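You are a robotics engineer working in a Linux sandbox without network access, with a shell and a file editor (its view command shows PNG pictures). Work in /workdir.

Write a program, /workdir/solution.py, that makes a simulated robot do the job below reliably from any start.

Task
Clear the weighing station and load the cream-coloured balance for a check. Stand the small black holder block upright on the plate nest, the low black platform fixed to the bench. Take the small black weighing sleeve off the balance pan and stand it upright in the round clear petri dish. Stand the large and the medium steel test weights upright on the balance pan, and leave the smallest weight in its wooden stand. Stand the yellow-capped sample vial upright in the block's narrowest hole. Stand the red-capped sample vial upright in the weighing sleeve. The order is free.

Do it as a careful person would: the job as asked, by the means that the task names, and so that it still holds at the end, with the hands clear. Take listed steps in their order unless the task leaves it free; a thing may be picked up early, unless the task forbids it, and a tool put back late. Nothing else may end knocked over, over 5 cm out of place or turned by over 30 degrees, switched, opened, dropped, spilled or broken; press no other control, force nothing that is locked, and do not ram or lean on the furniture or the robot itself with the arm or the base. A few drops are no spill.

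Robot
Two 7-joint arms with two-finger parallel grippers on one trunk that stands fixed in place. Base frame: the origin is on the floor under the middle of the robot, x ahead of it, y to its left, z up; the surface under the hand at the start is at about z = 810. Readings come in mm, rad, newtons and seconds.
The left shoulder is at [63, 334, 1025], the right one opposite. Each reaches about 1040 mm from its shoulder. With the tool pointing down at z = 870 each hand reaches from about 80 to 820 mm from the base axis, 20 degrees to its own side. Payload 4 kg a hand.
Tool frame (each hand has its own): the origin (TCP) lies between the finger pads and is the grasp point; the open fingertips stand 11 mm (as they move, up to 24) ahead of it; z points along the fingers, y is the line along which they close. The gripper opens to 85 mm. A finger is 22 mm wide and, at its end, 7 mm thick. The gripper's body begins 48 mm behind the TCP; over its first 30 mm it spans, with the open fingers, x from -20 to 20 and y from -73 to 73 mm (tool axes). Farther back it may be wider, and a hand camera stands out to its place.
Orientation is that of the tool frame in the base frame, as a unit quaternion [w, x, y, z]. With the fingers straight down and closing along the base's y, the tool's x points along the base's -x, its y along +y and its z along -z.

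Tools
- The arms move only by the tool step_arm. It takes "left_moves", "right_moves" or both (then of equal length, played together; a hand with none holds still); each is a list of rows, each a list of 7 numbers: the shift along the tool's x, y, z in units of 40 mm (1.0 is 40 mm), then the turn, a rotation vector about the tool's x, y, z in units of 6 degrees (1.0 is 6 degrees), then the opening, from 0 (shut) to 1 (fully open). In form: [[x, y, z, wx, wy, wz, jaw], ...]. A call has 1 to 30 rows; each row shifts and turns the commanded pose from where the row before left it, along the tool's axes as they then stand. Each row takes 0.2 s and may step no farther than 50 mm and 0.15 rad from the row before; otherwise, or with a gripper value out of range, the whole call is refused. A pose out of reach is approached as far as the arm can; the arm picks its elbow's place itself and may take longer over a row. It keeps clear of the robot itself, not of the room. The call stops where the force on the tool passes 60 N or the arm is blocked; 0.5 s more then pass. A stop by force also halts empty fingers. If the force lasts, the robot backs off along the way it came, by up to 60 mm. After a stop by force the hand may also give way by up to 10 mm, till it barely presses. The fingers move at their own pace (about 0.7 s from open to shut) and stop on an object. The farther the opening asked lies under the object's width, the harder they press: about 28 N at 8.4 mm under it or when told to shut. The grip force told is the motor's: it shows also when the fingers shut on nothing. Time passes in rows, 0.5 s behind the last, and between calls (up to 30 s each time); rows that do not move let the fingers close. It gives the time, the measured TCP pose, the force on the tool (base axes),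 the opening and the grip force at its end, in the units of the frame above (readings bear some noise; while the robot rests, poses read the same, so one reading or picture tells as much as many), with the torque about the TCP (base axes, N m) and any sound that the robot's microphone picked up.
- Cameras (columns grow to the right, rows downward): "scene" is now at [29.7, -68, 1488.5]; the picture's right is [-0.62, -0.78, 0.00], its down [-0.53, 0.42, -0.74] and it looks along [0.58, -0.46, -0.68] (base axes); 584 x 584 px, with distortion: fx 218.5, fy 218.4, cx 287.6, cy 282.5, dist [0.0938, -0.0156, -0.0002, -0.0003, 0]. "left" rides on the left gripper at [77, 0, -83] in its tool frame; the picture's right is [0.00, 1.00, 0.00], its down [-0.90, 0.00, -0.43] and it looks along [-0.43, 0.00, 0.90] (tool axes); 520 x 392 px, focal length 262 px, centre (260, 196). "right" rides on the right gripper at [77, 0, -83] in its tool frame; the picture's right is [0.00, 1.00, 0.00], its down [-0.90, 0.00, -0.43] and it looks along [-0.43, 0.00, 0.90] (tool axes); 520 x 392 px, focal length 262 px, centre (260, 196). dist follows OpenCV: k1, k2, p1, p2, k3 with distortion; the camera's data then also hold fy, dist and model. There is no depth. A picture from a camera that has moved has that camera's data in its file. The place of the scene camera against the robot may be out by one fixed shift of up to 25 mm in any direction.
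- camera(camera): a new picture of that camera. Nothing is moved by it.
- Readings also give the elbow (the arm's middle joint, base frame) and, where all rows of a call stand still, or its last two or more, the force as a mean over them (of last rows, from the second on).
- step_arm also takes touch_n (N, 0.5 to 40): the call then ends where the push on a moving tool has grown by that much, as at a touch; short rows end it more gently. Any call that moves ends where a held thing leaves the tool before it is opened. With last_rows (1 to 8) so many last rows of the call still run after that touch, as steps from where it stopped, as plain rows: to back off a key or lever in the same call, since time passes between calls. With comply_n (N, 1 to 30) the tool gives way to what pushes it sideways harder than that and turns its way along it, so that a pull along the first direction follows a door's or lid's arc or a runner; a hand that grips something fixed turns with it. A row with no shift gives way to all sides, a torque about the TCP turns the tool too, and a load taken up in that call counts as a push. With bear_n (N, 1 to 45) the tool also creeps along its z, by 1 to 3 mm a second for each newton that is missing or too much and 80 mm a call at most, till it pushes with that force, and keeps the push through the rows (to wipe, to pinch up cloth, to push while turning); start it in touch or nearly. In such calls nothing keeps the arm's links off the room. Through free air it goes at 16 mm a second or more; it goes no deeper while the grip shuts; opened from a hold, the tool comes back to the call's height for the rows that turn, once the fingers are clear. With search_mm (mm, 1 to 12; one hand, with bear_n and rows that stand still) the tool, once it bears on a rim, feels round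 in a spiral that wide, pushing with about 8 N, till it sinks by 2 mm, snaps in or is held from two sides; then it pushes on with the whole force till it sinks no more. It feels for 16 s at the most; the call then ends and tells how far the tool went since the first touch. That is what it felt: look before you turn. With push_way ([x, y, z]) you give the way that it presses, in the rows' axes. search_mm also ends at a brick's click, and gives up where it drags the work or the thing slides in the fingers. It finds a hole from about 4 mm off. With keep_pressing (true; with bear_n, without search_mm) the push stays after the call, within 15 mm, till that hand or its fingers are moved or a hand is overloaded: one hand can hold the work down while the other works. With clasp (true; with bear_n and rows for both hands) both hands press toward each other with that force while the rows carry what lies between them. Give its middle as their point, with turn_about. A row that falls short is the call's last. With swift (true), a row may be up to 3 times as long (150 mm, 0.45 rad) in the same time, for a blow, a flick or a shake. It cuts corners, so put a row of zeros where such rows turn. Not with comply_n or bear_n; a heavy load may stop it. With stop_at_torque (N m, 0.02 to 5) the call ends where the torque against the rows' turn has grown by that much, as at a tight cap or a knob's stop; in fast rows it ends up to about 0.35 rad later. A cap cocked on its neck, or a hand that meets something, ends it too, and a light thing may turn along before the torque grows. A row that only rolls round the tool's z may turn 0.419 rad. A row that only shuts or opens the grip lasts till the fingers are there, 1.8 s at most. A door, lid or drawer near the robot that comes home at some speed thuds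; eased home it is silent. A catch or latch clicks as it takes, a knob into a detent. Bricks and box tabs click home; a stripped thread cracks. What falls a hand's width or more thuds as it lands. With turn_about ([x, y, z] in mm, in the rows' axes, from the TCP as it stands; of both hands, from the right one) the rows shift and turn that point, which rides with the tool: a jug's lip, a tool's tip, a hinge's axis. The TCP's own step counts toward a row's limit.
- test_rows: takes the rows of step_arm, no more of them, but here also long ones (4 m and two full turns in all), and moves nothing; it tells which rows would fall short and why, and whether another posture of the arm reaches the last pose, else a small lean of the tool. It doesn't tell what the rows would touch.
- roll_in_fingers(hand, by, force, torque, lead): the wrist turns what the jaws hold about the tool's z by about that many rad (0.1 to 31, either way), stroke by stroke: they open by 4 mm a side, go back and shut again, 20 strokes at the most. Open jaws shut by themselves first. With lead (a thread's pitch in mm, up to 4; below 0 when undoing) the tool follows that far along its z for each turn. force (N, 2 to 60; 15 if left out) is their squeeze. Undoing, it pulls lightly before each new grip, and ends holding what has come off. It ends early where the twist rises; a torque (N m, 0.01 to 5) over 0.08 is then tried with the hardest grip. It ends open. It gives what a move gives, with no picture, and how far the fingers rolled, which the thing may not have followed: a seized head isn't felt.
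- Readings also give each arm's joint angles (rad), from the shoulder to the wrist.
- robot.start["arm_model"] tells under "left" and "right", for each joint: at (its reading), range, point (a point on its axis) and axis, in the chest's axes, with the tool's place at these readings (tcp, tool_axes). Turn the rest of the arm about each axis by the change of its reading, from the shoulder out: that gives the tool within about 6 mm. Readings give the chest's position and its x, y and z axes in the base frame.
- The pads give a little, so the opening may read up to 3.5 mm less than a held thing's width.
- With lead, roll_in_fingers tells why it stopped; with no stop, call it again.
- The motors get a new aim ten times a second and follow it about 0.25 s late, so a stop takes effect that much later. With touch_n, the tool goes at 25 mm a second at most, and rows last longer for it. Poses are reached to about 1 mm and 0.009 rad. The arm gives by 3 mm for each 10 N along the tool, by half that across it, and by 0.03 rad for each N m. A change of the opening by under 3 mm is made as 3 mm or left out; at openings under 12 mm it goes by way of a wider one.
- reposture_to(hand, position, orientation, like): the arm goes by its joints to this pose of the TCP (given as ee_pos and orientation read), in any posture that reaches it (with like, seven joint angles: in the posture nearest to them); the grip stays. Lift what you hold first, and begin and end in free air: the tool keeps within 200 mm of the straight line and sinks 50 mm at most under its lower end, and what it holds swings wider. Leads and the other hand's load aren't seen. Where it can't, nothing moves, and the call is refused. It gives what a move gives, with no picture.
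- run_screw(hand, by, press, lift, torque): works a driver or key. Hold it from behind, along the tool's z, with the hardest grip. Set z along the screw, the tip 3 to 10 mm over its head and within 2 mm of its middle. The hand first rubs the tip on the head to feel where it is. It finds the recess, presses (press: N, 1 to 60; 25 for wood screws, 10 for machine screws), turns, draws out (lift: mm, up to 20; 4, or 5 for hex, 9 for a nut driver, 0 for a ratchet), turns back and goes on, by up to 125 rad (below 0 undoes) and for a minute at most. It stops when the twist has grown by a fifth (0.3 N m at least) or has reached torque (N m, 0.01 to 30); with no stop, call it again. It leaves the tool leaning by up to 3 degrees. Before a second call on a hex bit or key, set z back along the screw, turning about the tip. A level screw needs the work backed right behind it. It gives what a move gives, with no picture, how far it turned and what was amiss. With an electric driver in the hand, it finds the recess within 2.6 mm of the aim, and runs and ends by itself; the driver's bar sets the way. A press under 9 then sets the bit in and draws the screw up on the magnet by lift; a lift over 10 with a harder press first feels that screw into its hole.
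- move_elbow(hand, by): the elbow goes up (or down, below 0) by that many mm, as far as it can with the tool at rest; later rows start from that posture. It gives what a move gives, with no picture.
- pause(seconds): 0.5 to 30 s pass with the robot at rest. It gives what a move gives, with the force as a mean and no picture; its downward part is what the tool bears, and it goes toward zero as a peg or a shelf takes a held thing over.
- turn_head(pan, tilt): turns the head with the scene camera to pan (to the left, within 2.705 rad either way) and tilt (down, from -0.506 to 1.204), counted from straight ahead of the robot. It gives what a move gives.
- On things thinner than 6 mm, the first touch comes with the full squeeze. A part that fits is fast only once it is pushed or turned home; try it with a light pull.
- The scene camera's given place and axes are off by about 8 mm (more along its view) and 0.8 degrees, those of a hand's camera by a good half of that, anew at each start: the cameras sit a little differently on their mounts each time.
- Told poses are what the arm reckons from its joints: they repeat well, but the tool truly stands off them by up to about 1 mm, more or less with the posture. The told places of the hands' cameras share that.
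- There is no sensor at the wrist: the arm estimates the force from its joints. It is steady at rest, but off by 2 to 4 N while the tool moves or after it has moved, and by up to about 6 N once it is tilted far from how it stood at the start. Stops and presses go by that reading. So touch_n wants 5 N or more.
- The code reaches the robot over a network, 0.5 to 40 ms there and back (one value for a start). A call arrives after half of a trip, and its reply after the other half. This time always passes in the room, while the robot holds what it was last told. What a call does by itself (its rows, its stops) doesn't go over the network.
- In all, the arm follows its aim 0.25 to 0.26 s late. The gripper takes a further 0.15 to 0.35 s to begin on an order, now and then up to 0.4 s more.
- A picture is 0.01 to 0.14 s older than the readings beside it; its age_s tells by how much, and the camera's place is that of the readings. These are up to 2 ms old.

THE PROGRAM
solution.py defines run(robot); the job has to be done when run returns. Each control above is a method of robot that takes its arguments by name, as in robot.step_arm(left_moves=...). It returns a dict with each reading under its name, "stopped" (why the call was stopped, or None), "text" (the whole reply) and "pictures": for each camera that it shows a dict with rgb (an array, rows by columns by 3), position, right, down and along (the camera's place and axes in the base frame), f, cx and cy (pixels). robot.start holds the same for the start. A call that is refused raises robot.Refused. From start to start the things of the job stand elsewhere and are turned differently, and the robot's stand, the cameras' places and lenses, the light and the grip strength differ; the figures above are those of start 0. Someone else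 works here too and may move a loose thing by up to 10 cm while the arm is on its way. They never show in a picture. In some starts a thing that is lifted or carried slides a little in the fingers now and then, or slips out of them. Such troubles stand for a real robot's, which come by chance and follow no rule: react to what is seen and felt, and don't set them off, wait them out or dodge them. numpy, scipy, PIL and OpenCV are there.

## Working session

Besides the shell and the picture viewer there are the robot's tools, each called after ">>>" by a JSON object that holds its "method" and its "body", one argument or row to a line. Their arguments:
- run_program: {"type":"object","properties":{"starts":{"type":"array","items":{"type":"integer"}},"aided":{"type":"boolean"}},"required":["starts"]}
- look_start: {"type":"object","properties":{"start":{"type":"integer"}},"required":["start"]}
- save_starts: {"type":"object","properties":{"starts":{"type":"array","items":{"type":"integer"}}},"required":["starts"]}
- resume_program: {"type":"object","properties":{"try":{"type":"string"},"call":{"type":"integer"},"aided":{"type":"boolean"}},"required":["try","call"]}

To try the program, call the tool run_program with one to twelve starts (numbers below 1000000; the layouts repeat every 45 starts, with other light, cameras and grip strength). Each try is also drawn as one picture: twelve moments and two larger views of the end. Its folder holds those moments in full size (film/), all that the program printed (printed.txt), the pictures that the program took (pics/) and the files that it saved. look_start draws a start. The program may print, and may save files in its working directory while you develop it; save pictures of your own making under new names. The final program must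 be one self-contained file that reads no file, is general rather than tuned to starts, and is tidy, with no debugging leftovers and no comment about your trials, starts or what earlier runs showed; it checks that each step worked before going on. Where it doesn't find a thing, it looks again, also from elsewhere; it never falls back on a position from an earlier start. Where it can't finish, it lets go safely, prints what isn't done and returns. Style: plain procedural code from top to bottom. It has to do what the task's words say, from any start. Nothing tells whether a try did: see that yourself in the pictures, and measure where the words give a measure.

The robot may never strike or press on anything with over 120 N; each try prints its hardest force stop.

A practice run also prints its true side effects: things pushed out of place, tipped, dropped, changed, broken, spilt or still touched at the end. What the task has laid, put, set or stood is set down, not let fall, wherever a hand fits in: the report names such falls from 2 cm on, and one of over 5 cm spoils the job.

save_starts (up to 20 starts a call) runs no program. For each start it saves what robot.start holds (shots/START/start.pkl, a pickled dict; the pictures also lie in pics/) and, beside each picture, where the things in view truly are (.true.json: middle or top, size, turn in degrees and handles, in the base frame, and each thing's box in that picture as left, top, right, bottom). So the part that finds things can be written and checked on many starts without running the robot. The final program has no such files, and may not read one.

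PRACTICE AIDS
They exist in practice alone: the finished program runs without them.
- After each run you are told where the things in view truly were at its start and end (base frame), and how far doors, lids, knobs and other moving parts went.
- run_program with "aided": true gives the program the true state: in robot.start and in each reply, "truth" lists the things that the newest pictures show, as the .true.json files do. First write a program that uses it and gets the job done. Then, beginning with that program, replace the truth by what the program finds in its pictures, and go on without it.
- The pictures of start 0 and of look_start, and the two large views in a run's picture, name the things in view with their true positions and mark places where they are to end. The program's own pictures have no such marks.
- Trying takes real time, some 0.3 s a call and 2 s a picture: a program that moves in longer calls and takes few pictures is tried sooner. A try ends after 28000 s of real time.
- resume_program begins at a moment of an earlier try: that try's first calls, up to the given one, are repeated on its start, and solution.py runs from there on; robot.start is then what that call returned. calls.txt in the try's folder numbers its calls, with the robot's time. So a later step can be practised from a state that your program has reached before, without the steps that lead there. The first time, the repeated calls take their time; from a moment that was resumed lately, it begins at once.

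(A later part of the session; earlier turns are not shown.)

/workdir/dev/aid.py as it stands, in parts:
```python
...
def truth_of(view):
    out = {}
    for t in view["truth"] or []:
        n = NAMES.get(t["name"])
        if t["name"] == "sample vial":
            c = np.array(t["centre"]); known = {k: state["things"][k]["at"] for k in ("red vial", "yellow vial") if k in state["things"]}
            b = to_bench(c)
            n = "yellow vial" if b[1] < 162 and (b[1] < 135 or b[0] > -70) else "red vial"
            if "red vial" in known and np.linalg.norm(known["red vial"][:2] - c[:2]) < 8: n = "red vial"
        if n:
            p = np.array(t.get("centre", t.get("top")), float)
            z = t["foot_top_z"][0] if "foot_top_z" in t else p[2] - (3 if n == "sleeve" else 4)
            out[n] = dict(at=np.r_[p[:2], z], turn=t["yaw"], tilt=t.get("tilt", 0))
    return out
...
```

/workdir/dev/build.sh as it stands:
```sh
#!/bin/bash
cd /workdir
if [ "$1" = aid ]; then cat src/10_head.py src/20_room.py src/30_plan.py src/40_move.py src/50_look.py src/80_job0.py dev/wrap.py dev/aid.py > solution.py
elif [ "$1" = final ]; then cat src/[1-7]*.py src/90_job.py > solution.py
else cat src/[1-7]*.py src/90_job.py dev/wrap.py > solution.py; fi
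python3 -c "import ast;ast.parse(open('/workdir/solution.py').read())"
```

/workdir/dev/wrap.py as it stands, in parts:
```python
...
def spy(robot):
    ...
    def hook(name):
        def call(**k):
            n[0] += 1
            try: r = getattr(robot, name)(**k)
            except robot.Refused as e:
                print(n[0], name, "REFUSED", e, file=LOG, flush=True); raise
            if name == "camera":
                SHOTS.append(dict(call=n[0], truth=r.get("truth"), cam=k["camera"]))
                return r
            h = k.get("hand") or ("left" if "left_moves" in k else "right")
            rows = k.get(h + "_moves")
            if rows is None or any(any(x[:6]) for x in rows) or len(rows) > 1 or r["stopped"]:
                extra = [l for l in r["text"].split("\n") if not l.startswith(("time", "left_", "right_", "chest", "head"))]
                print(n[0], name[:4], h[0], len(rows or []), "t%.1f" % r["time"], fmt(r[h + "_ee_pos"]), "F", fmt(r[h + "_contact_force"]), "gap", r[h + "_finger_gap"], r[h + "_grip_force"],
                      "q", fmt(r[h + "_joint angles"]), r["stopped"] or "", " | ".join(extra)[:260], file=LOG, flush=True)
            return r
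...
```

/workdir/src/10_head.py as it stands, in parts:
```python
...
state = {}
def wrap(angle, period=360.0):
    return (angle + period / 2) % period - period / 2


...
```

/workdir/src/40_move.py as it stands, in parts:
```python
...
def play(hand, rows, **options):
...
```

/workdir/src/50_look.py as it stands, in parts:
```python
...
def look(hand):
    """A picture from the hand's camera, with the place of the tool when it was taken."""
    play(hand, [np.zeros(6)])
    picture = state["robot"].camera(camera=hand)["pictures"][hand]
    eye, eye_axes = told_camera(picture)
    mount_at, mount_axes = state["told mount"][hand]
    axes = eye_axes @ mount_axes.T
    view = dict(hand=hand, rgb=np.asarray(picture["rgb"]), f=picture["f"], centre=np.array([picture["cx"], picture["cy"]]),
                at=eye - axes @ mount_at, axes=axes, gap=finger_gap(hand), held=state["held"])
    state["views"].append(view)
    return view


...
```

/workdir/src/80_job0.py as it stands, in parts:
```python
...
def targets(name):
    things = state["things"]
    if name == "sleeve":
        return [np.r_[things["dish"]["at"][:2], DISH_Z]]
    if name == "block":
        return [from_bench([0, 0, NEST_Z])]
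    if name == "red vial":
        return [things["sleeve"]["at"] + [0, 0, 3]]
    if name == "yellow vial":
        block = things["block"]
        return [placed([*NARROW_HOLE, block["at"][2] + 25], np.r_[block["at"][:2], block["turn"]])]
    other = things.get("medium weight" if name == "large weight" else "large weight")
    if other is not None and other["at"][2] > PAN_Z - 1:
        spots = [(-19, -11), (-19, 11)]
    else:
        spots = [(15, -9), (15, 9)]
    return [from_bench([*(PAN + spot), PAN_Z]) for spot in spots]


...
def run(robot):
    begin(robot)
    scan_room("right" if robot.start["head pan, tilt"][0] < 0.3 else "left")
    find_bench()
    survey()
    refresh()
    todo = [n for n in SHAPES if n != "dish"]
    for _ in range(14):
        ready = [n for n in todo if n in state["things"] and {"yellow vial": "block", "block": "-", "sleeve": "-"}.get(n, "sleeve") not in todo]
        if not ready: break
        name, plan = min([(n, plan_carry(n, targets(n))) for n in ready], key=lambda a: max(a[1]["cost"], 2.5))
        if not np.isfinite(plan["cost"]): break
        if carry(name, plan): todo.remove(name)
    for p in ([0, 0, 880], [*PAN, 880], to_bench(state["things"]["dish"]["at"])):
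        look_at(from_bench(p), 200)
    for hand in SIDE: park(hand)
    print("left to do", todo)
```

View /workdir/runs/007_start0/film.png

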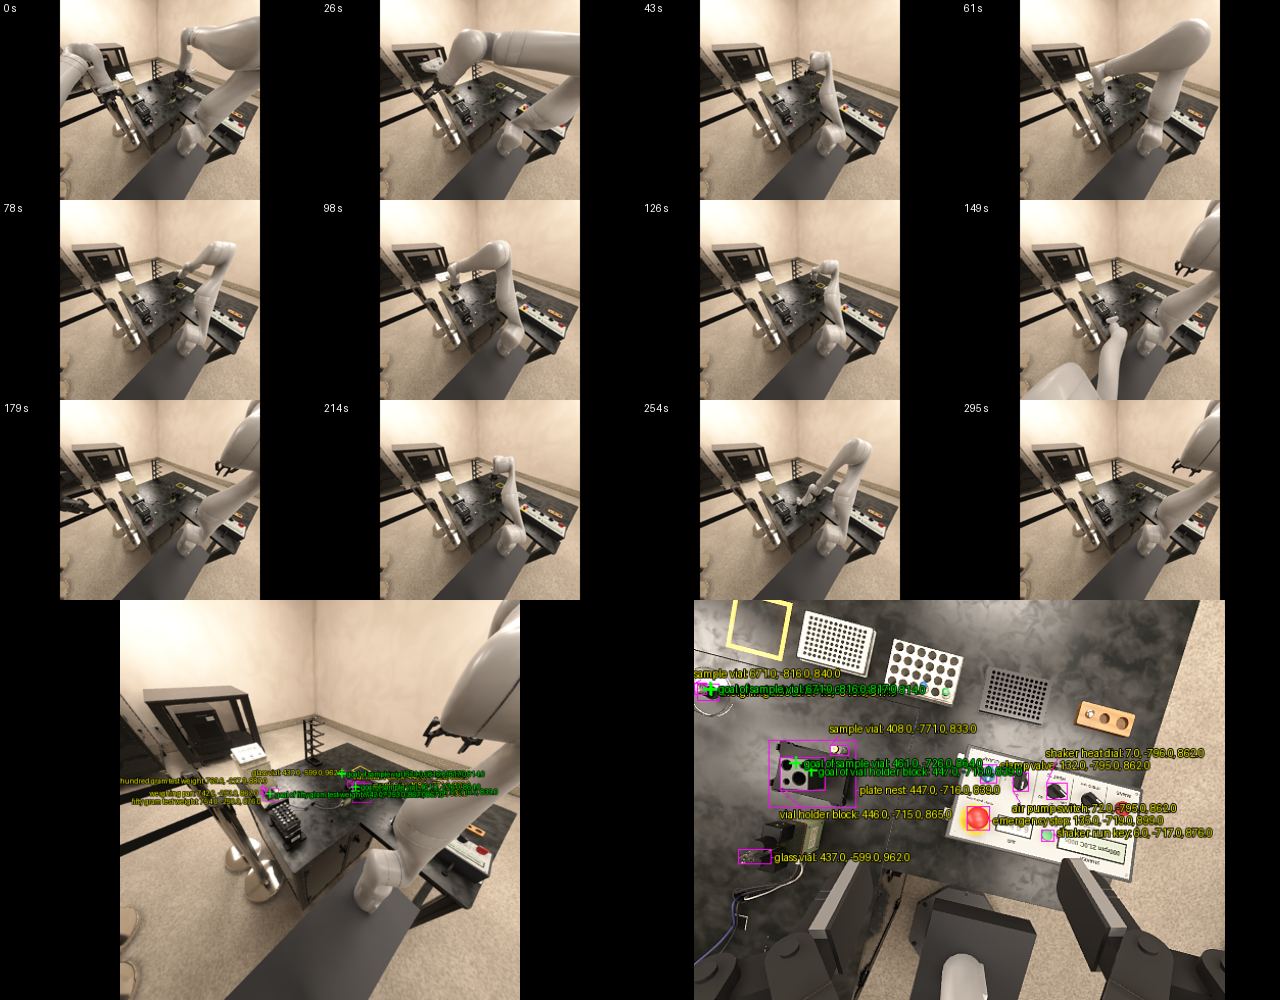

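```bash
cd /workdir; sed -i 's/other\["at"\]\[2\] > PAN_Z - 1/other["at"][2] > PAN_Z - 10/' src/80_job0.py; sed -i 's/"left_", "right_", "chest"/"left", "right", "chest"/' dev/wrap.py; python3 - <<'E'
import pickle
D=pickle.load(open('runs/007_start0/shots.pkl','rb'))
for i in (50,): print([(t['name'],t.get('centre',t.get('top'))) for t in D['shots'][i]['truth']])
E
cut -c1-400 runs/007_start0/log.txt | sed 's/right joints allow.*//; s/left joints allow.*//; s/q \[[^]]*\]//; s/stopped in row/STOP/; s/(right hand): the force on.*//' | sed -n '30,37p;47,54p;76,104p'
```

```text
[('vial holder block', [446.0, -715.0, 865.0]), ('plate nest', [447.0, -716.0, 839.0]), ('weighing sleeve', [671.0, -815.0, 817.0]), ('petri dish', [672.0, -815.0, 814.0]), ('hundred gram test weight', [757.0, -245.0, 887.0]), ('weighing pan', [742.0, -253.0, 867.0]), ('fifty gram test weight', [419.0, -327.0, 825.0]), ('sample vial', [408.0, -771.0, 833.0]), ('holder block narrow hole', [461.0, -726.0, 864.0]), ('sample vial', [317.0, -223.0, 833.0]), ('front clamp jaw', [437.0, -620.0, 925.0]), ('glass vial', [437.0, -599.0, 962.0]), ('vial clamp module', [437.0, -592.0, 875.0]), ('rear clamp jaw', [437.0, -577.0, 925.0]), ('sample vial', [280.0, -915.0, 836.0]), ('sample vial', [240.0, -915.0, 836.0])]
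73 step r 11 t78.2 [568.9,-769.1,974.3] F [2.0,3.1,-2.1] gap 50.9 27.3   
76 step r 6 t80.7 [394.7,-725.9,941.0] F [3.0,1.1,-0.9] gap 51.1 27.9   
79 step r 2 t82.3 [439.7,-717.0,910.9] F [1.2,-0.2,0.0] gap 51.1 27.5   
82 step r 5 t84.5 [439.7,-718.3,892.8] F [3.1,1.3,-1.5] gap 51.1 27.5   
83 step r 6 t86.2 [439.2,-716.2,889.8] F [2.5,0.2,-0.5] gap 51.1 28.0   
86 step r 4 t88.8 [439.3,-716.5,889.2] F [0.6,0.6,0.4] gap 73.2 0.1   
87 step r 4 t90.3 [439.5,-716.2,927.2] F [1.8,0.9,-0.1] gap 73.2 0.0   
90 step r 4 t93.0 [439.6,-716.0,927.0] F [1.8,0.8,0.0] gap 33.1 0.2   
111 step r 15 t112.4 [633.7,-783.4,911.4] F [1.1,1.6,0.5] gap 19.2 27.1   
114 step r 1 t113.8 [632.6,-782.0,897.6] F [1.1,0.8,1.9] gap 19.2 27.6   
117 step r 2 t115.4 [667.8,-812.0,869.1] F [1.1,2.3,1.0] gap 19.2 27.6   
120 step r 5 t117.7 [667.3,-810.6,851.0] F [1.1,-0.8,0.1] gap 19.2 27.4   
121 step r 6 t119.4 [667.3,-811.8,846.6] F [1.7,-1.1,1.9] gap 19.2 27.8   
124 step r 4 t121.8 [667.1,-811.7,846.7] F [1.1,0.5,0.1] gap 33.6 0.0   
125 step r 3 t122.9 [667.5,-810.6,870.7] F [0.8,1.6,-0.5] gap 33.6 0.1   
128 step l 4 t125.8 [168.6,735.9,1230.1] F [0.0,0.5,0.4] gap 35.5 0.0   
## t175 p49 pick yellow vial right [402.1,-770.0,867.3,-10.0,30.0] [455.0,-724.0,921.3,-20.0,30.0] 1.24 True
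173 step l 16 t178.7 [383.5,61.5,1230.8] F [-2.1,0.1,-0.3] gap 36.0 0.1   
174 step l 9 t181.7 [462.4,456.0,1231.8] F [-1.2,0.6,-0.1] gap 36.0 0.1   
175 step l 10 t184.4 [167.9,734.6,1230.5] F [0.5,-0.6,-0.2] gap 36.0 0.0   
176 step r 4 t186.5 [298.1,-677.3,1229.7] F [2.0,2.2,0.6] gap 28.3 0.0   
177 step r 9 t189.6 [357.4,-760.4,936.9] F [2.5,1.7,-0.3] gap 28.3 0.1   
## t190 p50 moved yellow vial 221.29
## t190 p50 pick red vial right [317.4,-230.9,862.3,110.0,20.0] [667.9,-812.4,869.3,-40.0,20.0] 1.62 True
180 step r 19 t197.7 [332.3,-273.1,939.0] F [0.0,-1.5,-0.6] gap 28.3 0.1   
183 step r 2 t199.3 [317.7,-226.7,893.1] F [0.4,-0.4,1.0] gap 28.3 0.0   
186 step r 1 t200.8 [319.3,-226.7,892.0] F [1.5,-0.5,0.5] gap 28.3 0.0   
189 step r 4 t202.8 [317.8,-227.3,862.4] F [1.5,-1.0,0.9] gap 28.3 0.1   
192 step r 4 t205.2 [317.8,-227.3,862.5] F [0.7,-0.5,0.3] gap 14.9 27.2   
195 step r 2 t206.8 [318.5,-227.2,877.0] F [0.4,-2.4,0.0] gap 14.9 28.0   
198 step r 2 t208.5 [317.7,-226.7,949.3] F [1.1,-1.1,0.5] gap 14.9 27.8   
201 step r 22 t214.1 [634.8,-783.4,949.1] F [0.3,1.5,-1.0] gap 14.4 27.9   
204 step r 1 t216.4 [633.7,-784.5,919.8] F [1.0,2.1,-0.2] gap 14.4 28.0   
207 step r 1 t217.8 [647.1,-795.1,898.6] F [0.2,1.7,1.1] gap 14.4 27.7   
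210 step r 1 t219.2 [667.8,-812.5,896.3] F [0.1,-0.4,0.8] gap 14.4 27.5   
211 step r 4 t220.7 [667.8,-812.4,891.1] F [0.5,1.8,0.4] gap 14.4 27.1   
212 step r 4 t222.7 [667.9,-812.5,890.0] F [1.2,2.3,0.7] gap 14.4 27.7   
213 step r 4 t224.0 [667.8,-812.3,890.6] F [2.8,0.6,0.6] gap 14.4 28.5   
214 step r 4 t225.3 [667.8,-812.2,891.6] F [1.8,0.1,0.3] gap 14.4 27.7   
217 step r 11 t228.8 [668.3,-811.9,882.9] F [1.6,1.3,0.3] gap 14.4 28.1   
218 step r 4 t230.1 [667.9,-812.7,872.8] F [-0.4,1.2,0.1] gap 14.4 27.6   
219 step r 6 t231.8 [668.2,-812.8,868.9] F [-0.5,0.4,1.8] gap 14.4 27.6   
222 step r 4 t234.2 [668.1,-812.9,867.9] F [0.3,-0.3,-0.7] gap 29.5 0.0   
223 step r 3 t235.3 [667.4,-812.6,898.0] F [0.9,1.2,0.6] gap 29.5 0.0   
226 step r 4 t240.4 [667.4,-812.5,898.0] F [1.4,1.0,0.9] gap 32.4 0.1   
```

```bash
cd /workdir; python3 - <<'E'
import re
p='dev/aid.py'; s=open(p).read()
s=s.replace('''            n = "yellow vial" if''','''            if b[1] < -185 and b[0] < -80: continue
            n = "yellow vial" if''').replace('np.linalg.norm(known["red vial"][:2] - c[:2]) < 8: n = "red vial"','''np.linalg.norm(known["red vial"][:2] - c[:2]) < 8: n = "red vial"
            if state["held"] and "vial" in state["held"] and np.linalg.norm(c - view["at"]) < 45: n = state["held"]''')
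open(p,'w').write(s)
p='src/80_job0.py'; s=open(p).read()
s=s.replace('max(a[1]["cost"], 2.5)','max(a[1]["cost"], 1.2)')
open(p,'w').write(s)
p='src/50_look.py'; s=open(p).read()
s=s.replace('''    play(hand, [np.zeros(6)])
    picture''','''    picture''')
open(p,'w').write(s)
p='dev/wrap.py'; s=open(p).read()
s=s.replace('''r["stopped"] or "", " | ".join(extra)[:260]''','''(r["stopped"] or "")[:110], " | ".join(l for l in extra if not l.startswith("stopped"))[:200]''')
open(p,'w').write(s)
E
dev/build.sh aid
```

```text
(no output)
```

>>> {"method": "run_program", "body": {
  "starts": [1,6,11,15,23,35],
  "aided": true
}}

```text
start 1: the program ran to its end; ended at 320 s after 294 calls; force stops 0; side effects: none; picture: runs/008_start1/film.png
truly, at the start (base frame, mm): vial holder block middle [791.0, 100.0, 836.0], turned 8.0 degrees; plate nest top [786.0, -226.0, 839.0], turned 45.0 degrees; weighing sleeve top [696.0, 325.0, 871.0], turned -129.0 degrees; petri dish top [911.0, -163.0, 814.0], turned 33.0 degrees; hundred gram test weight middle [418.0, -69.0, 829.0], turned 144.0 degrees; weighing pan top [668.0, 310.0, 868.0], turned 45.0 degrees; fifty gram test weight middle [554.0, 46.0, 825.0], turned -16.0 degrees; sample vial middle [822.0, -278.0, 833.0], turned -4.0 degrees; holder block narrow hole top [777.0, 111.0, 835.0], turned 8.0 degrees; sample vial middle [485.0, -18.0, 833.0], turned -13.0 degrees; vial cap middle [478.0, 206.0, 946.0], turned -69.0 degrees; vial cap middle [465.0, 192.0, 946.0], turned -44.0 degrees; vial cap middle [493.0, 191.0, 946.0], turned -91.0 degrees; vial cap middle [451.0, 177.0, 946.0], turned -13.0 degrees; vial cap middle [507.0, 178.0, 946.0], turned -120.0 degrees; glass vial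 middle [478.0, 206.0, 926.0], turned -69.0 degrees
truly, at the end (base frame, mm): vial holder block middle [787.0, -226.0, 865.0], turned 58.0 degrees; plate nest top [786.0, -226.0, 839.0], turned 45.0 degrees; weighing sleeve top [912.0, -164.0, 817.0], turned 164.0 degrees; petri dish top [911.0, -163.0, 814.0], turned 33.0 degrees; hundred gram test weight middle [684.0, 314.0, 887.0], turned -146.0 degrees; weighing pan top [668.0, 310.0, 867.0], turned 45.0 degrees; fifty gram test weight middle [647.0, 305.0, 882.0], turned -26.0 degrees; sample vial middle [768.0, -229.0, 887.0], turned -24.0 degrees; holder block narrow hole top [768.0, -229.0, 864.0], turned 58.0 degrees; barrier belt middle [145.0, 784.0, 929.0], its own corners [[-156.0, 1076.0, 905.0], [447.0, 492.0, 905.0], [447.0, 492.0, 955.0], [-156.0, 1076.0, 955.0]], 8% lying open
truly, parts that move: rear clamp jaw slides from -1 (shut) to 3 (open) mm: -1.1 at the start, -1.1 to -1.1 on the way, -1.1 at the end; shaker run key slides from 0 (shut) to 2 (open) mm: -0 at the start, -0 to -0 on the way, -0 at the end; emergency stop slides from 0 (shut) to 6 (open) mm: 0 at the start, 0 to 0 on the way, 0 at the end; shaker speed dial turns from -60 (shut) to 60 (open) degrees: -60 at the start, -60 to -60 on the way, -60 at the end; shaker heat dial turns from -60 (shut) to 60 (open) degrees: -60 at the start, -60 to -60 on the way, -60 at the end; mains switch turns from 0 (shut) to 90 (open) degrees: 90 at the start, 90 to 90 on the way, 90 at the end; air pump switch turns from 0 (shut) to 90 (open) degrees: 0 at the start, 0 to 0 on the way, 0 at the end; clamp valve turns from 0 (shut) to 90 (open) degrees: 0 at the start, 0 to 0 on the way, 0 at the end
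left to do []
real 310 s, cpu 7 s, 115 pictures

start 6: the program ran to its end; ended at 246 s after 234 calls; force stops 0; side effects: none; picture: runs/008_start6/film.png
truly, at the start (base frame, mm): vial holder block middle [534.0, 745.0, 836.0], turned -68.0 degrees; plate nest top [765.0, 447.0, 839.0], turned 90.0 degrees; weighing sleeve top [296.0, 728.0, 871.0], turned -44.0 degrees; petri dish top [702.0, 758.0, 814.0], turned -87.0 degrees; hundred gram test weight middle [567.0, 349.0, 829.0], turned -58.0 degrees; weighing pan top [303.0, 742.0, 868.0], turned 90.0 degrees; fifty gram test weight middle [444.0, 434.0, 825.0], turned -171.0 degrees; sample vial middle [763.0, 654.0, 833.0], turned 102.0 degrees; holder block narrow hole top [542.0, 762.0, 835.0], turned -68.0 degrees; sample vial middle [418.0, 361.0, 833.0], turned 56.0 degrees; vial cap middle [303.0, 494.0, 946.0], turned -72.0 degrees; vial cap middle [303.0, 514.0, 946.0], turned -76.0 degrees; vial cap middle [303.0, 474.0, 946.0], turned -118.0 degrees; vial cap middle [303.0, 534.0, 946.0], turned -161.0 degrees; vial cap middle [303.0, 454.0, 946.0], turned 142.0 degrees; vial cap middle [283.0, 474.0, 946.0], turned 83.0 degrees
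truly, at the end (base frame, mm): vial holder block middle [765.0, 447.0, 865.0], turned -60.0 degrees; plate nest top [765.0, 447.0, 839.0], turned 90.0 degrees; weighing sleeve top [703.0, 758.0, 817.0], turned -104.0 degrees; petri dish top [702.0, 758.0, 814.0], turned -87.0 degrees; hundred gram test weight middle [293.0, 757.0, 887.0], turned 2.0 degrees; weighing pan top [303.0, 742.0, 867.0], turned 90.0 degrees; fifty gram test weight middle [291.0, 724.0, 882.0], turned -160.0 degrees; sample vial middle [770.0, 465.0, 887.0], turned 72.0 degrees; holder block narrow hole top [771.0, 465.0, 864.0], turned -60.0 degrees; sample vial middle [703.0, 758.0, 840.0], turned 149.0 degrees; balance power key middle [255.0, 865.0, 1065.0], slid to -0.0 (shut 0.0, open 2.0); balance tare key middle [300.0, 865.0, 1065.0], slid to -0.0 (shut 0.0, open 2.0); balance calibrate key middle [345.0, 865.0, 1065.0], slid to -0.0 (shut 0.0, open 2.0); vial cap middle [243.0, 534.0, 946.0], turned -24.0 degrees; vial cap middle [263.0, 534.0, 946.0], turned -46.0 degrees; vial cap middle [283.0, 534.0, 946.0], turned -75.0 degrees
truly, parts that move: balance calibrate key slides from 0 (shut) to 2 (open) mm: -0 at the start, -0 to -0 on the way, -0 at the end; balance tare key slides from 0 (shut) to 2 (open) mm: -0 at the start, -0 to -0 on the way, -0 at the end; balance power key slides from 0 (shut) to 2 (open) mm: -0 at the start, -0 to -0 on the way, -0 at the end; rear clamp jaw slides from -1 (shut) to 3 (open) mm: -1.1 at the start, -1.1 to -1.1 on the way, -1.1 at the end; front clamp jaw slides from -1 (shut) to 3 (open) mm: -1.1 at the start, -1.1 to -1.1 on the way, -1.1 at the end; emergency stop slides from 0 (shut) to 6 (open) mm: 0 at the start, 0 to 0 on the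 way, 0 at the end
left to do []
real 246 s, cpu 5 s, 92 pictures

start 11: the program ran to its end; ended at 350 s after 329 calls; force stops 0; side effects: none; picture: runs/008_start11/film.png
truly, at the start (base frame, mm): vial holder block middle [617.0, -614.0, 836.0], turned 177.0 degrees; plate nest top [396.0, -716.0, 839.0], turned 0.0 degrees; weighing sleeve top [675.0, -241.0, 871.0], turned 75.0 degrees; petri dish top [707.0, -759.0, 814.0], turned -21.0 degrees; hundred gram test weight middle [248.0, -219.0, 829.0], turned -65.0 degrees; weighing pan top [692.0, -253.0, 868.0], turned 0.0 degrees; fifty gram test weight middle [344.0, -480.0, 825.0], turned 104.0 degrees; sample vial middle [287.0, -759.0, 833.0], turned 172.0 degrees; holder block narrow hole top [629.0, -628.0, 835.0], turned 177.0 degrees; sample vial middle [313.0, -567.0, 833.0], turned -110.0 degrees; vial cap middle [384.0, -193.0, 946.0], turned -30.0 degrees; vial cap middle [404.0, -193.0, 946.0], turned 165.0 degrees; vial cap middle [424.0, -193.0, 946.0], turned -53.0 degrees; glass vial middle [384.0, -193.0, 926.0], turned -30.0 degrees; vial cap middle [444.0, -193.0, 946.0], turned -58.0 degrees; glass vial middle [404.0, -193.0, 926.0], turned 165.0 degrees
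truly, at the end (base frame, mm): vial holder block middle [397.0, -717.0, 865.0], turned 130.0 degrees; plate nest top [396.0, -716.0, 839.0], turned 0.0 degrees; weighing sleeve top [707.0, -759.0, 817.0], turned 15.0 degrees; petri dish top [707.0, -759.0, 814.0], turned -21.0 degrees; hundred gram test weight middle [704.0, -245.0, 887.0], turned 15.0 degrees; weighing pan top [692.0, -253.0, 867.0], turned 0.0 degrees; fifty gram test weight middle [672.0, -243.0, 882.0], turned 175.0 degrees; sample vial middle [395.0, -734.0, 887.0], turned 122.0 degrees; holder block narrow hole top [394.0, -735.0, 864.0], turned 130.0 degrees; sample vial middle [707.0, -758.0, 840.0], turned -159.0 degrees; emergency stop middle [85.0, -719.0, 899.0], slid to 0.0 (shut 0.0, open 6.0); glass vial middle [387.0, -599.0, 962.0], turned 30.0 degrees; clamp valve middle [82.0, -795.0, 862.0], turned to 0.0 degrees (shut 0.0, open 90.0); front clamp jaw middle [387.0, -620.0, 925.0], slid to -1.1 (shut -1.0, open 3.0); air pump switch middle [22.0, -795.0, 862.0], turned to 0.0 degrees (shut 0.0, open 90.0); rear clamp jaw middle [387.0, -577.0, 925.0], slid to -1.1 (shut -1.0, open 3.0)
truly, parts that move: rear clamp jaw slides from -1 (shut) to 3 (open) mm: -1.1 at the start, -1.1 to -1.1 on the way, -1.1 at the end; front clamp jaw slides from -1 (shut) to 3 (open) mm: -1.1 at the start, -1.1 to -1.1 on the way, -1.1 at the end; balance calibrate key slides from 0 (shut) to 2 (open) mm: -0 at the start, -0 to -0 on the way, -0 at the end; balance tare key slides from 0 (shut) to 2 (open) mm: -0 at the start, -0 to -0 on the way, -0 at the end; balance power key slides from 0 (shut) to 2 (open) mm: -0 at the start, -0 to -0 on the way, -0 at the end; shaker run key slides from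 0 (shut) to 2 (open) mm: -0 at the start, -0 to -0 on the way, -0 at the end; shaker heat dial turns from -60 (shut) to 60 (open) degrees: -60 at the start, -60 to -60 on the way, -60 at the end; emergency stop slides from 0 (shut) to 6 (open) mm: 0 at the start, 0 to 0 on the way, 0 at the end
left to do []
real 374 s, cpu 6 s, 117 pictures

start 15: the program ran to its end; ended at 407 s after 338 calls; force stops 0; side effects: none; picture: runs/008_start15/film.png
truly, at the start (base frame, mm): vial holder block middle [893.0, 281.0, 836.0], turned 30.0 degrees; plate nest top [822.0, -190.0, 839.0], turned 45.0 degrees; weighing sleeve top [675.0, 342.0, 871.0], turned -25.0 degrees; petri dish top [949.0, 14.0, 814.0], turned 91.0 degrees; hundred gram test weight middle [606.0, 49.0, 829.0], turned -80.0 degrees; weighing pan top [704.0, 346.0, 868.0], turned 45.0 degrees; fifty gram test weight middle [397.0, 109.0, 825.0], turned -59.0 degrees; sample vial middle [759.0, -246.0, 833.0], turned 103.0 degrees; holder block narrow hole top [876.0, 286.0, 835.0], turned 30.0 degrees; sample vial middle [535.0, 97.0, 833.0], turned 177.0 degrees; vial cap middle [457.0, 184.0, 946.0], turned -150.0 degrees; vial cap middle [471.0, 198.0, 946.0], turned -8.0 degrees; vial cap middle [443.0, 170.0, 946.0], turned 15.0 degrees; vial cap middle [486.0, 213.0, 946.0], turned -13.0 degrees; vial cap middle [500.0, 227.0, 946.0], turned -44.0 degrees; vial cap middle [514.0, 241.0, 946.0], turned -69.0 degrees
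truly, at the end (base frame, mm): vial holder block middle [821.0, -192.0, 865.0], turned -30.0 degrees; plate nest top [822.0, -190.0, 839.0], turned 45.0 degrees; weighing sleeve top [945.0, 12.0, 817.0], turned -9.0 degrees; petri dish top [949.0, 14.0, 814.0], turned 91.0 degrees; hundred gram test weight middle [720.0, 350.0, 887.0], turned -85.0 degrees; weighing pan top [704.0, 346.0, 867.0], turned 45.0 degrees; fifty gram test weight middle [682.0, 342.0, 882.0], turned -63.0 degrees; holder block narrow hole top [817.0, -174.0, 864.0], turned -30.0 degrees; sample vial middle [945.0, 12.0, 840.0], turned 124.0 degrees; barrier belt middle [181.0, 819.0, 929.0], its own corners [[-121.0, 1111.0, 905.0], [482.0, 527.0, 905.0], [482.0, 527.0, 955.0], [-121.0, 1111.0, 955.0]], 8% lying open
truly, parts that move: emergency stop slides from 0 (shut) to 6 (open) mm: 0 at the start, 0 to 0 on the way, 0 at the end; shaker run key slides from 0 (shut) to 2 (open) mm: -0 at the start, -0 to -0 on the way, -0 at the end; air pump switch turns from 0 (shut) to 90 (open) degrees: 0 at the start, 0 to 0 on the way, 0 at the end; clamp valve turns from 0 (shut) to 90 (open) degrees: 0 at the start, 0 to 0 on the way, 0 at the end; shaker heat dial turns from -60 (shut) to 60 (open) degrees: -60 at the start, -60 to -60 on the way, -60 at the end; mains switch turns from 0 (shut) to 90 (open) degrees: 90 at the start, 90 to 90 on the way, 90 at the end; shaker speed dial turns from -60 (shut) to 60 (open) degrees: -60 at the start, -60 to -60 on the way, -60 at the end; rear clamp jaw slides from -1 (shut) to 3 (open) mm: -1.1 at the start, -1.1 to -1.1 on the way, -1.1 at the end
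left to do []
real 394 s, cpu 10 s, 130 pictures

start 23: the program ran to its end; ended at 259 s after 235 calls; force stops 0; side effects: none; picture: runs/008_start23/film.png
truly, at the start (base frame, mm): vial holder block middle [682.0, -378.0, 836.0], turned 79.0 degrees; plate nest top [346.0, -716.0, 839.0], turned 0.0 degrees; weighing sleeve top [629.0, -242.0, 871.0], turned 6.0 degrees; petri dish top [696.0, -765.0, 814.0], turned 75.0 degrees; hundred gram test weight middle [241.0, -539.0, 829.0], turned -22.0 degrees; weighing pan top [642.0, -253.0, 868.0], turned 0.0 degrees; fifty gram test weight middle [241.0, -167.0, 825.0], turned 134.0 degrees; sample vial middle [460.0, -648.0, 833.0], turned 161.0 degrees; holder block narrow hole top [666.0, -388.0, 835.0], turned 79.0 degrees; sample vial middle [404.0, -416.0, 833.0], turned 0.0 degrees; glass vial middle [337.0, -599.0, 962.0], turned 30.0 degrees; rear clamp jaw middle [337.0, -577.0, 925.0], slid to -1.1 (shut -1.0, open 3.0); vial cap middle [374.0, -193.0, 946.0], turned -53.0 degrees; vial cap middle [354.0, -193.0, 946.0], turned 165.0 degrees; vial cap middle [394.0, -193.0, 946.0], turned -58.0 degrees; vial cap middle [334.0, -193.0, 946.0], turned -30.0 degrees
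truly, at the end (base frame, mm): vial holder block middle [347.0, -717.0, 865.0], turned 31.0 degrees; plate nest top [346.0, -716.0, 839.0], turned 0.0 degrees; weighing sleeve top [696.0, -765.0, 817.0], turned -4.0 degrees; petri dish top [696.0, -765.0, 814.0], turned 75.0 degrees; hundred gram test weight middle [657.0, -245.0, 887.0], turned 58.0 degrees; weighing pan top [642.0, -253.0, 867.0], turned 0.0 degrees; fifty gram test weight middle [622.0, -242.0, 882.0], turned -146.0 degrees; sample vial middle [329.0, -712.0, 887.0], turned -159.0 degrees; holder block narrow hole top [329.0, -712.0, 864.0], turned 31.0 degrees; sample vial middle [696.0, -766.0, 840.0], turned 39.0 degrees; glass vial middle [337.0, -599.0, 962.0], turned 30.0 degrees; emergency stop middle [35.0, -719.0, 899.0], slid to 0.0 (shut 0.0, open 6.0); front clamp jaw middle [337.0, -620.0, 925.0], slid to -1.1 (shut -1.0, open 3.0); rear clamp jaw middle [337.0, -577.0, 925.0], slid to -1.1 (shut -1.0, open 3.0); clamp valve middle [32.0, -795.0, 862.0], turned to 0.0 degrees (shut 0.0, open 90.0); air pump switch middle [-28.0, -795.0, 862.0], turned to 0.0 degrees (shut 0.0, open 90.0)
truly, parts that move: rear clamp jaw slides from -1 (shut) to 3 (open) mm: -1.1 at the start, -1.1 to -1.1 on the way, -1.1 at the end; front clamp jaw slides from -1 (shut) to 3 (open) mm: -1.1 at the start, -1.1 to -1.1 on the way, -1.1 at the end; balance calibrate key slides from 0 (shut) to 2 (open) mm: -0 at the start, -0 to -0 on the way, -0 at the end; balance tare key slides from 0 (shut) to 2 (open) mm: -0 at the start, -0 to -0 on the way, -0 at the end; emergency stop slides from 0 (shut) to 6 (open) mm: 0 at the start, 0 to 0 on the way, 0 at the end; clamp valve turns from 0 (shut) to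 90 (open) degrees: 0 at the start, 0 to 0 on the way, 0 at the end; balance power key slides from 0 (shut) to 2 (open) mm: -0 at the start, -0 to -0 on the way, -0 at the end; air pump switch turns from 0 (shut) to 90 (open) degrees: 0 at the start, 0 to 0 on the way, 0 at the end
left to do []
real 255 s, cpu 5 s, 93 pictures

start 35: the program ran to its end; ended at 425 s after 351 calls; force stops 0; side effects: none; picture: runs/008_start35/film.png
truly, at the start (base frame, mm): vial holder block middle [877.0, 144.0, 836.0], turned 15.0 degrees; plate nest top [751.0, -261.0, 839.0], turned 45.0 degrees; weighing sleeve top [641.0, 279.0, 871.0], turned -104.0 degrees; petri dish top [843.0, -13.0, 814.0], turned -142.0 degrees; hundred gram test weight middle [356.0, -48.0, 829.0], turned -28.0 degrees; weighing pan top [633.0, 275.0, 868.0], turned 45.0 degrees; fifty gram test weight middle [300.0, -16.0, 825.0], turned -133.0 degrees; sample vial middle [987.0, -140.0, 833.0], turned 88.0 degrees; holder block narrow hole top [861.0, 154.0, 835.0], turned 15.0 degrees; sample vial middle [689.0, 49.0, 833.0], turned 96.0 degrees; vial cap middle [387.0, 114.0, 946.0], turned -150.0 degrees; vial cap middle [373.0, 100.0, 946.0], turned 15.0 degrees; vial cap middle [401.0, 128.0, 946.0], turned -8.0 degrees; vial cap middle [415.0, 142.0, 946.0], turned -13.0 degrees; vial cap middle [387.0, 85.0, 946.0], turned 34.0 degrees; vial cap middle [429.0, 156.0, 946.0], turned -44.0 degrees
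truly, at the end (base frame, mm): vial holder block middle [750.0, -262.0, 865.0], turned 99.0 degrees; plate nest top [751.0, -261.0, 839.0], turned 45.0 degrees; weighing sleeve top [845.0, -13.0, 817.0], turned -133.0 degrees; petri dish top [843.0, -13.0, 814.0], turned -142.0 degrees; hundred gram test weight middle [648.0, 279.0, 887.0], turned -15.0 degrees; weighing pan top [633.0, 275.0, 867.0], turned 45.0 degrees; fifty gram test weight middle [610.0, 270.0, 882.0], turned -34.0 degrees; sample vial middle [739.0, -276.0, 887.0], turned 136.0 degrees; holder block narrow hole top [739.0, -276.0, 864.0], turned 99.0 degrees; sample vial middle [845.0, -13.0, 840.0], turned 55.0 degrees; barrier belt middle [110.0, 748.0, 929.0], its own corners [[-191.0, 1040.0, 905.0], [412.0, 457.0, 905.0], [412.0, 457.0, 955.0], [-191.0, 1040.0, 955.0]], 8% lying open; mains switch middle [407.0, -720.0, 862.0], turned to 90.0 degrees (shut 0.0, open 90.0); barrier belt middle [331.0, 1016.0, 929.0], its own corners [[49.0, 1288.0, 905.0], [612.0, 745.0, 905.0], [612.0, 745.0, 955.0], [49.0, 1288.0, 955.0]], 8% lying open
truly, parts that move: rear clamp jaw slides from -1 (shut) to 3 (open) mm: -1.1 at the start, -1.1 to -1.1 on the way, -1.1 at the end; shaker run key slides from 0 (shut) to 2 (open) mm: -0 at the start, -0 to -0 on the way, -0 at the end; emergency stop slides from 0 (shut) to 6 (open) mm: 0 at the start, 0 to 0 on the way, 0 at the end; shaker heat dial turns from -60 (shut) to 60 (open) degrees: -60 at the start, -60 to -60 on the way, -60 at the end; shaker speed dial turns from -60 (shut) to 60 (open) degrees: -60 at the start, -60 to -60 on the way, -60 at the end; air pump switch turns from 0 (shut) to 90 (open) degrees: 0 at the start, 0 to 0 on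 the way, 0 at the end; mains switch turns from 0 (shut) to 90 (open) degrees: 90 at the start, 90 to 90 on the way, 90 at the end; front clamp jaw slides from -1 (shut) to 3 (open) mm: -1.1 at the start, -1.1 to -1.1 on the way, -1.1 at the end
left to do []
real 415 s, cpu 8 s, 136 pictures
```

```bash
cd /workdir
for d in runs/008_*; do echo $d; grep '##' $d/log.txt | grep -v pick | cut -c1-250; echo "stops: $(grep -c stopped $d/log.txt) repo: $(grep -c ' repo ' $d/log.txt) elbow: $(grep -c ' move ' $d/log.txt)"; done
cat > dev/data.py <<'E'
import pickle,glob,numpy as np,cv2,os
def load(d,img=True):
    D=pickle.load(open(d+'/shots.pkl','rb'))
    for i,s in enumerate(D['shots']):
        s['index']=i; s['run']=d; s['file']=f"{d}/pics/{s['call']:03d}_{s['hand']}.png"
        if img: s['rgb']=np.ascontiguousarray(cv2.imread(s['file'])[:,:,::-1])
    return D
KEY={'block':'vial holder block','sleeve':'weighing sleeve','large weight':'hundred gram test weight','medium weight':'fifty gram test weight','red vial':'sample vial','yellow vial':'sample vial'}
def inhand(d):
    D=load(d,False); last=None; out=[]
    for s in D['shots']:
        if s['held']:
            c=[t for t in s['truth'] if t['name']==KEY[s['held']]]
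            if not c: continue
            t=min(c,key=lambda t:np.linalg.norm(np.array(t.get('centre',t.get('top')))-s['at']))
            o=s['axes'].T@(np.array(t.get('centre',t.get('top')))-s['at'])
            if last is None or last[0]!=s['held']: last=(s['held'],o)
            if np.linalg.norm(o-last[1])>1.9 or t.get('tilt',0)>1: out.append((s['index'],s['held'],np.round(o-last[1],1).tolist(),t.get('tilt')))
        else: last=None
    return out
if __name__=='__main__':
    import sys
    for d in sys.argv[1:]: print(d,inhand(d)[:12])
E
python3 dev/data.py runs/007* runs/008*
```

```text
runs/008_start1
## t93 p34 carry stopped time: 92.8
stops: 4 repo: 0 elbow: 5
runs/008_start11
## t52 p16 moved block 63.32
stops: 11 repo: 0 elbow: 3
runs/008_start15
## t108 p29 moved large weight 69.53
## t296 p87 carry stopped time: 296.1
stops: 5 repo: 1 elbow: 7
runs/008_start23
stops: 0 repo: 1 elbow: 0
runs/008_start35
## t89 p23 carry stopped time: 89.1
## t180 p55 carry stopped time: 180.5
stops: 5 repo: 1 elbow: 5
runs/008_start6
stops: 0 repo: 0 elbow: 2
runs/007_start0 [(58, 'red vial', [-1.9, -0.8, -0.6], 1), (59, 'red vial', [-1.8, -0.9, -0.4], 1), (60, 'red vial', [-1.9, 0.2, -0.5], 1), (61, 'red vial', [-2.0, -0.5, -0.3], 1)]
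runs/008_start1 [(34, 'sleeve', [-51.3, -77.6, 46.1], None), (69, 'large weight', [-1.7, 1.2, -0.5], 0), (70, 'large weight', [-2.1, 0.9, -0.3], 0)]
runs/008_start11 [(48, 'large weight', [-2.0, 1.9, -1.3], 0), (49, 'large weight', [-1.5, 2.0, -1.1], 0), (50, 'large weight', [-1.9, 0.9, -1.1], 1), (51, 'large weight', [-1.4, 1.6, -1.1], 0), (61, 'medium weight', [-2.2, -0.6, -1.8], 0), (62, 'medium weight', [-2.0, -0.7, -1.8], 0), (63, 'medium weight', [-1.5, -0.8, -1.7], 0), (64, 'medium weight', [-1.6, -1.2, -1.4], 0), (84, 'yellow vial', [-0.6, -0.1, -0.1], 2), (85, 'yellow vial', [-0.8, 0.8, 0.3], 2), (86, 'yellow vial', [-0.6, 0.2, -0.0], 3), (87, 'yellow vial', [-1.2, -0.3, -0.0], 2)]
runs/008_start15 [(87, 'block', [-114.0, -0.0, 83.4], 0), (111, 'block', [-3.8, -0.4, 4.1], 3), (112, 'block', [-4.0, -0.2, 3.3], 3), (113, 'block', [-3.9, -1.0, 2.5], 1)]
runs/008_start23 [(47, 'large weight', [1.4, 1.4, 0.8], 0), (49, 'large weight', [1.4, 2.0, 1.2], 0), (50, 'large weight', [1.2, 2.4, 1.5], 0), (60, 'medium weight', [1.4, 1.8, 0.1], 1), (61, 'medium weight', [1.7, 2.0, 0.1], 0), (62, 'medium weight', [1.2, 2.1, -0.0], 1)]
runs/008_start35 [(55, 'large weight', [-52.3, -1.8, 83.2], 3), (125, 'yellow vial', [-2.0, -0.5, 1.2], 0), (126, 'yellow vial', [-1.5, -0.7, 1.6], 0), (127, 'yellow vial', [-4.4, -1.1, 2.9], 2), (128, 'yellow vial', [-4.0, -1.4, 2.7], 2), (129, 'yellow vial', [-4.3, -0.7, 2.8], 2), (130, 'yellow vial', [-3.8, -1.1, 2.4], 2), (131, 'yellow vial', [-4.6, -1.0, 2.5], 1)]
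runs/008_start6 [(46, 'large weight', [1.1, -0.1, 1.8], 0)]
```

```bash
cd /workdir; cat > dev/lg <<'E'
#!/bin/bash
# lg run from to : log lines between call numbers
awk -v a=$2 -v b=$3 '{ if ($1 ~ /^[0-9]+$/) n=$1; if (n>=a && n<=b) print }' $1/log.txt | grep -vE '^(left|right)_' | sed 's/q \[[^]]*\]//; s/stopped in row/STOP/; s/(\(right\|left\) hand): //; s/the force on the tool changed.*/touch/' | cut -c1-${4:-200}
E
chmod +x dev/lg; for d in runs/008_start{1,15,35}; do grep -vE '^(left|right)_' $d/log.txt | grep -B5 -A2 'carry stopped' | sed 's/q \[[^]]*\]//' | cut -c1-260; done; python3 - <<'E'
import sys; sys.path.insert(0,'dev')
from data import *
for r,idx,n in [(1,range(29,37),'sleeve'),(15,range(84,90),'block'),(35,range(20,26),None),(35,range(52,58),'large weight'),(15,range(107,114),'block'),(35,range(122,129),'yellow vial')]:
    D=load(f'runs/008_start{r}',False); print(r)
    for i in idx:
        s=D['shots'][i]; nn=n or D['shots'][22]['held']
        print('  ',i,s['call'],round(s['time']),np.round(s['at']),[(t.get('centre',t.get('top')),t.get('tilt')) for t in s['truth'] if t['name']==KEY[nn]][:2])
E
```

```text
74 step r 1 t85.2 [690.9,318.1,923.8] F [-1.2,1.5,-3.0] gap 33.6 0.1   
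76 step r 4 t87.2 [689.6,318.7,898.3] F [-1.8,1.1,-3.3] gap 33.6 0.1   
78 step r 4 t89.0 [689.5,318.7,898.2] F [-0.9,1.5,-2.8] gap 19.3 31.6   
80 step r 3 t90.2 [691.1,318.3,915.1] F [-1.0,1.8,-1.6] gap 19.3 31.7   
82 step r 14 t92.8 [822.5,-40.1,909.0] F [-1.0,0.0,-4.8] gap 0.0 25.4  stopped in row 11 (right hand): the held thing left the tool; the commanded pose is now the measured one 
## t93 p34 carry stopped time: 92.8
84 step r 4 t95.0 [822.7,-40.1,909.3] F [-0.6,0.2,-3.2] gap 85.1 0.0   
86 step r 2 t96.0 [802.2,-38.5,938.7] F [0.1,0.9,-4.8] gap 85.1 0.0   
224 step r 1 t289.8 [794.1,190.1,896.8] F [2.0,-0.4,2.4] gap 72.9 0.1   
226 step r 5 t291.3 [793.8,188.7,856.8] F [3.2,1.1,3.4] gap 72.9 0.1   
228 step r 4 t293.3 [793.5,189.2,857.2] F [4.2,1.6,3.1] gap 45.9 31.5   
230 step r 2 t294.2 [794.4,188.9,872.6] F [2.8,2.4,-1.3] gap 45.9 30.4   
232 step r 5 t296.1 [794.8,189.0,997.4] F [4.5,2.1,3.3] gap 12.7 1.9  stopped in row 5 (right hand): the held thing left the tool; the commanded pose is now the measured one 
## t296 p87 carry stopped time: 296.1
234 step r 4 t298.4 [794.9,189.2,997.3] F [3.1,1.6,3.5] gap 84.8 0.1   
236 step r 2 t299.4 [782.4,173.3,1027.7] F [4.0,3.5,2.4] gap 84.8 0.1   
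51 step r 2 t72.4 [866.5,142.0,872.3] F [-6.3,0.2,-0.4] gap 51.1 38.2   
53 step r 3 t74.4 [866.2,142.3,961.6] F [-5.6,-0.5,-1.1] gap 51.1 38.2   
55 step r 8 t82.8 [811.2,10.4,993.6] F [-1.1,-0.6,-0.9] gap 51.1 38.1   
57 move r 0 t85.8 [811.5,10.6,993.6] F [-0.5,-1.4,-1.8] gap 51.1 38.7   
58 step r 10 t89.1 [758.2,-238.4,956.3] F [-0.9,-0.9,-0.4] gap 51.1 38.3   
## t89 p23 carry stopped time: 89.1
60 step r 4 t90.8 [758.2,-238.3,956.3] F [-0.6,-0.5,1.0] gap 85.1 0.0   
62 step r 2 t91.5 [758.2,-238.4,956.4] F [-0.6,-0.6,0.9] gap 85.1 0.0   
--
128 step l 1 t174.8 [349.9,-46.6,885.1] F [0.4,0.3,-0.9] gap 36.4 0.1   
130 step l 5 t176.3 [351.0,-45.7,844.0] F [0.5,0.2,-0.4] gap 36.4 0.1   
132 step l 4 t178.2 [351.0,-45.6,844.0] F [0.6,0.4,-0.2] gap 21.6 39.0   
134 step l 2 t179.2 [350.3,-45.3,859.3] F [0.9,0.1,-1.7] gap 21.6 38.7   
136 step l 3 t180.5 [349.6,-45.5,948.3] F [1.2,-0.5,0.0] gap 0.0 27.5  stopped in row 3 (left hand): the held thing left the tool; the commanded pose is now the measured one 
## t180 p55 carry stopped time: 180.5
138 step l 4 t182.8 [349.7,-45.6,948.7] F [1.0,-0.2,1.0] gap 85.1 0.1   
140 step l 2 t183.7 [330.9,-38.7,978.5] F [0.4,-0.5,-0.2] gap 85.1 0.1   
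1
   29 73 84 [690. 319. 925.] [([696.0, 325.0, 871.0], None)]
   30 75 85 [691. 318. 924.] [([696.0, 325.0, 871.0], None)]
   31 77 87 [690. 319. 898.] [([696.0, 325.0, 871.0], None)]
   32 79 89 [690. 319. 898.] [([696.0, 325.0, 871.0], None)]
   33 81 90 [691. 318. 915.] [([697.0, 325.0, 888.0], None)]
   34 83 93 [822. -40. 909.] [([833.0, 37.0, 813.0], None)]
   35 85 95 [822. -40. 909.] [([833.0, 38.0, 813.0], None)]
   36 87 96 [802. -39. 938.] [([833.0, 38.0, 813.0], None)]
15
   84 227 291 [794. 188. 857.] [([800.0, 197.0, 836.0], 0)]
   85 229 293 [794. 189. 857.] [([801.0, 197.0, 836.0], 0)]
   86 231 294 [794. 189. 872.] [([801.0, 197.0, 852.0], 0)]
   87 233 296 [795. 189. 998.] [([801.0, 198.0, 836.0], 0)]
   88 235 298 [795. 189. 997.] [([801.0, 198.0, 836.0], 0)]
   89 237 299 [ 783.  173. 1027.] [([801.0, 198.0, 836.0], 0)]
35
   20 52 72 [867. 143. 873.] [([876.0, 144.0, 853.0], 0)]
   21 54 74 [867. 143. 962.] [([876.0, 145.0, 942.0], 0)]
   22 56 83 [812.  12. 994.] [([815.0, 20.0, 974.0], 0)]
   23 59 89 [ 759. -237.  957.] [([761.0, -229.0, 937.0], 0)]
   24 61 91 [ 759. -237.  957.] [([749.0, -224.0, 865.0], 0)]
   25 63 92 [ 759. -237.  957.] [([749.0, -224.0, 865.0], 0)]
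35
   52 131 176 [350. -47. 844.] [([356.0, -48.0, 829.0], 0)]
   53 133 178 [350. -47. 844.] [([357.0, -48.0, 830.0], 0)]
   54 135 179 [349. -46. 858.] [([356.0, -47.0, 844.0], 0)]
   55 137 180 [349. -46. 948.] [([353.0, -45.0, 835.0], 3)]
   56 139 183 [349. -46. 948.] [([353.0, -36.0, 829.0], 0)]
   57 141 184 [330. -39. 978.] [([353.0, -36.0, 829.0], 0)]
15
   107 276 339 [795. 190. 872.] [([801.0, 198.0, 851.0], 0)]
   108 278 341 [795. 190. 940.] [([801.0, 197.0, 918.0], 0)]
   109 280 342 [ 843.   56. 1041.] [([851.0, 61.0, 1019.0], 0)]
   110 282 344 [ 793. -237. 1024.] [([798.0, -228.0, 1003.0], 1)]
   111 284 346 [ 795. -238.  936.] [([800.0, -228.0, 909.0], 3)]
   112 286 347 [ 817. -199.  909.] [([822.0, -190.0, 882.0], 3)]
   113 289 351 [ 817. -199.  892.] [([821.0, -190.0, 866.0], 1)]
35
   122 311 375 [ 979. -141.  864.] [([987.0, -140.0, 833.0], 0), ([845.0, -13.0, 840.0], 0)]
   123 313 376 [ 978. -140.  879.] [([987.0, -139.0, 849.0], 1), ([845.0, -13.0, 840.0], 0)]
   124 315 377 [ 979. -141.  974.] [([987.0, -140.0, 943.0], 0), ([845.0, -13.0, 840.0], 0)]
   125 317 380 [ 720. -327.  976.] [([723.0, -319.0, 943.0], 0), ([845.0, -13.0, 840.0], 0)]
   126 319 380 [ 721. -328.  967.] [([724.0, -319.0, 935.0], 0), ([845.0, -13.0, 840.0], 0)]
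   127 321 381 [ 727. -311.  955.] [([729.0, -303.0, 919.0], 2), ([845.0, -13.0, 840.0], 0)]
   128 327 387 [ 736. -284.  950.] [([738.0, -276.0, 915.0], 2), ([845.0, -13.0, 840.0], 0)]
```

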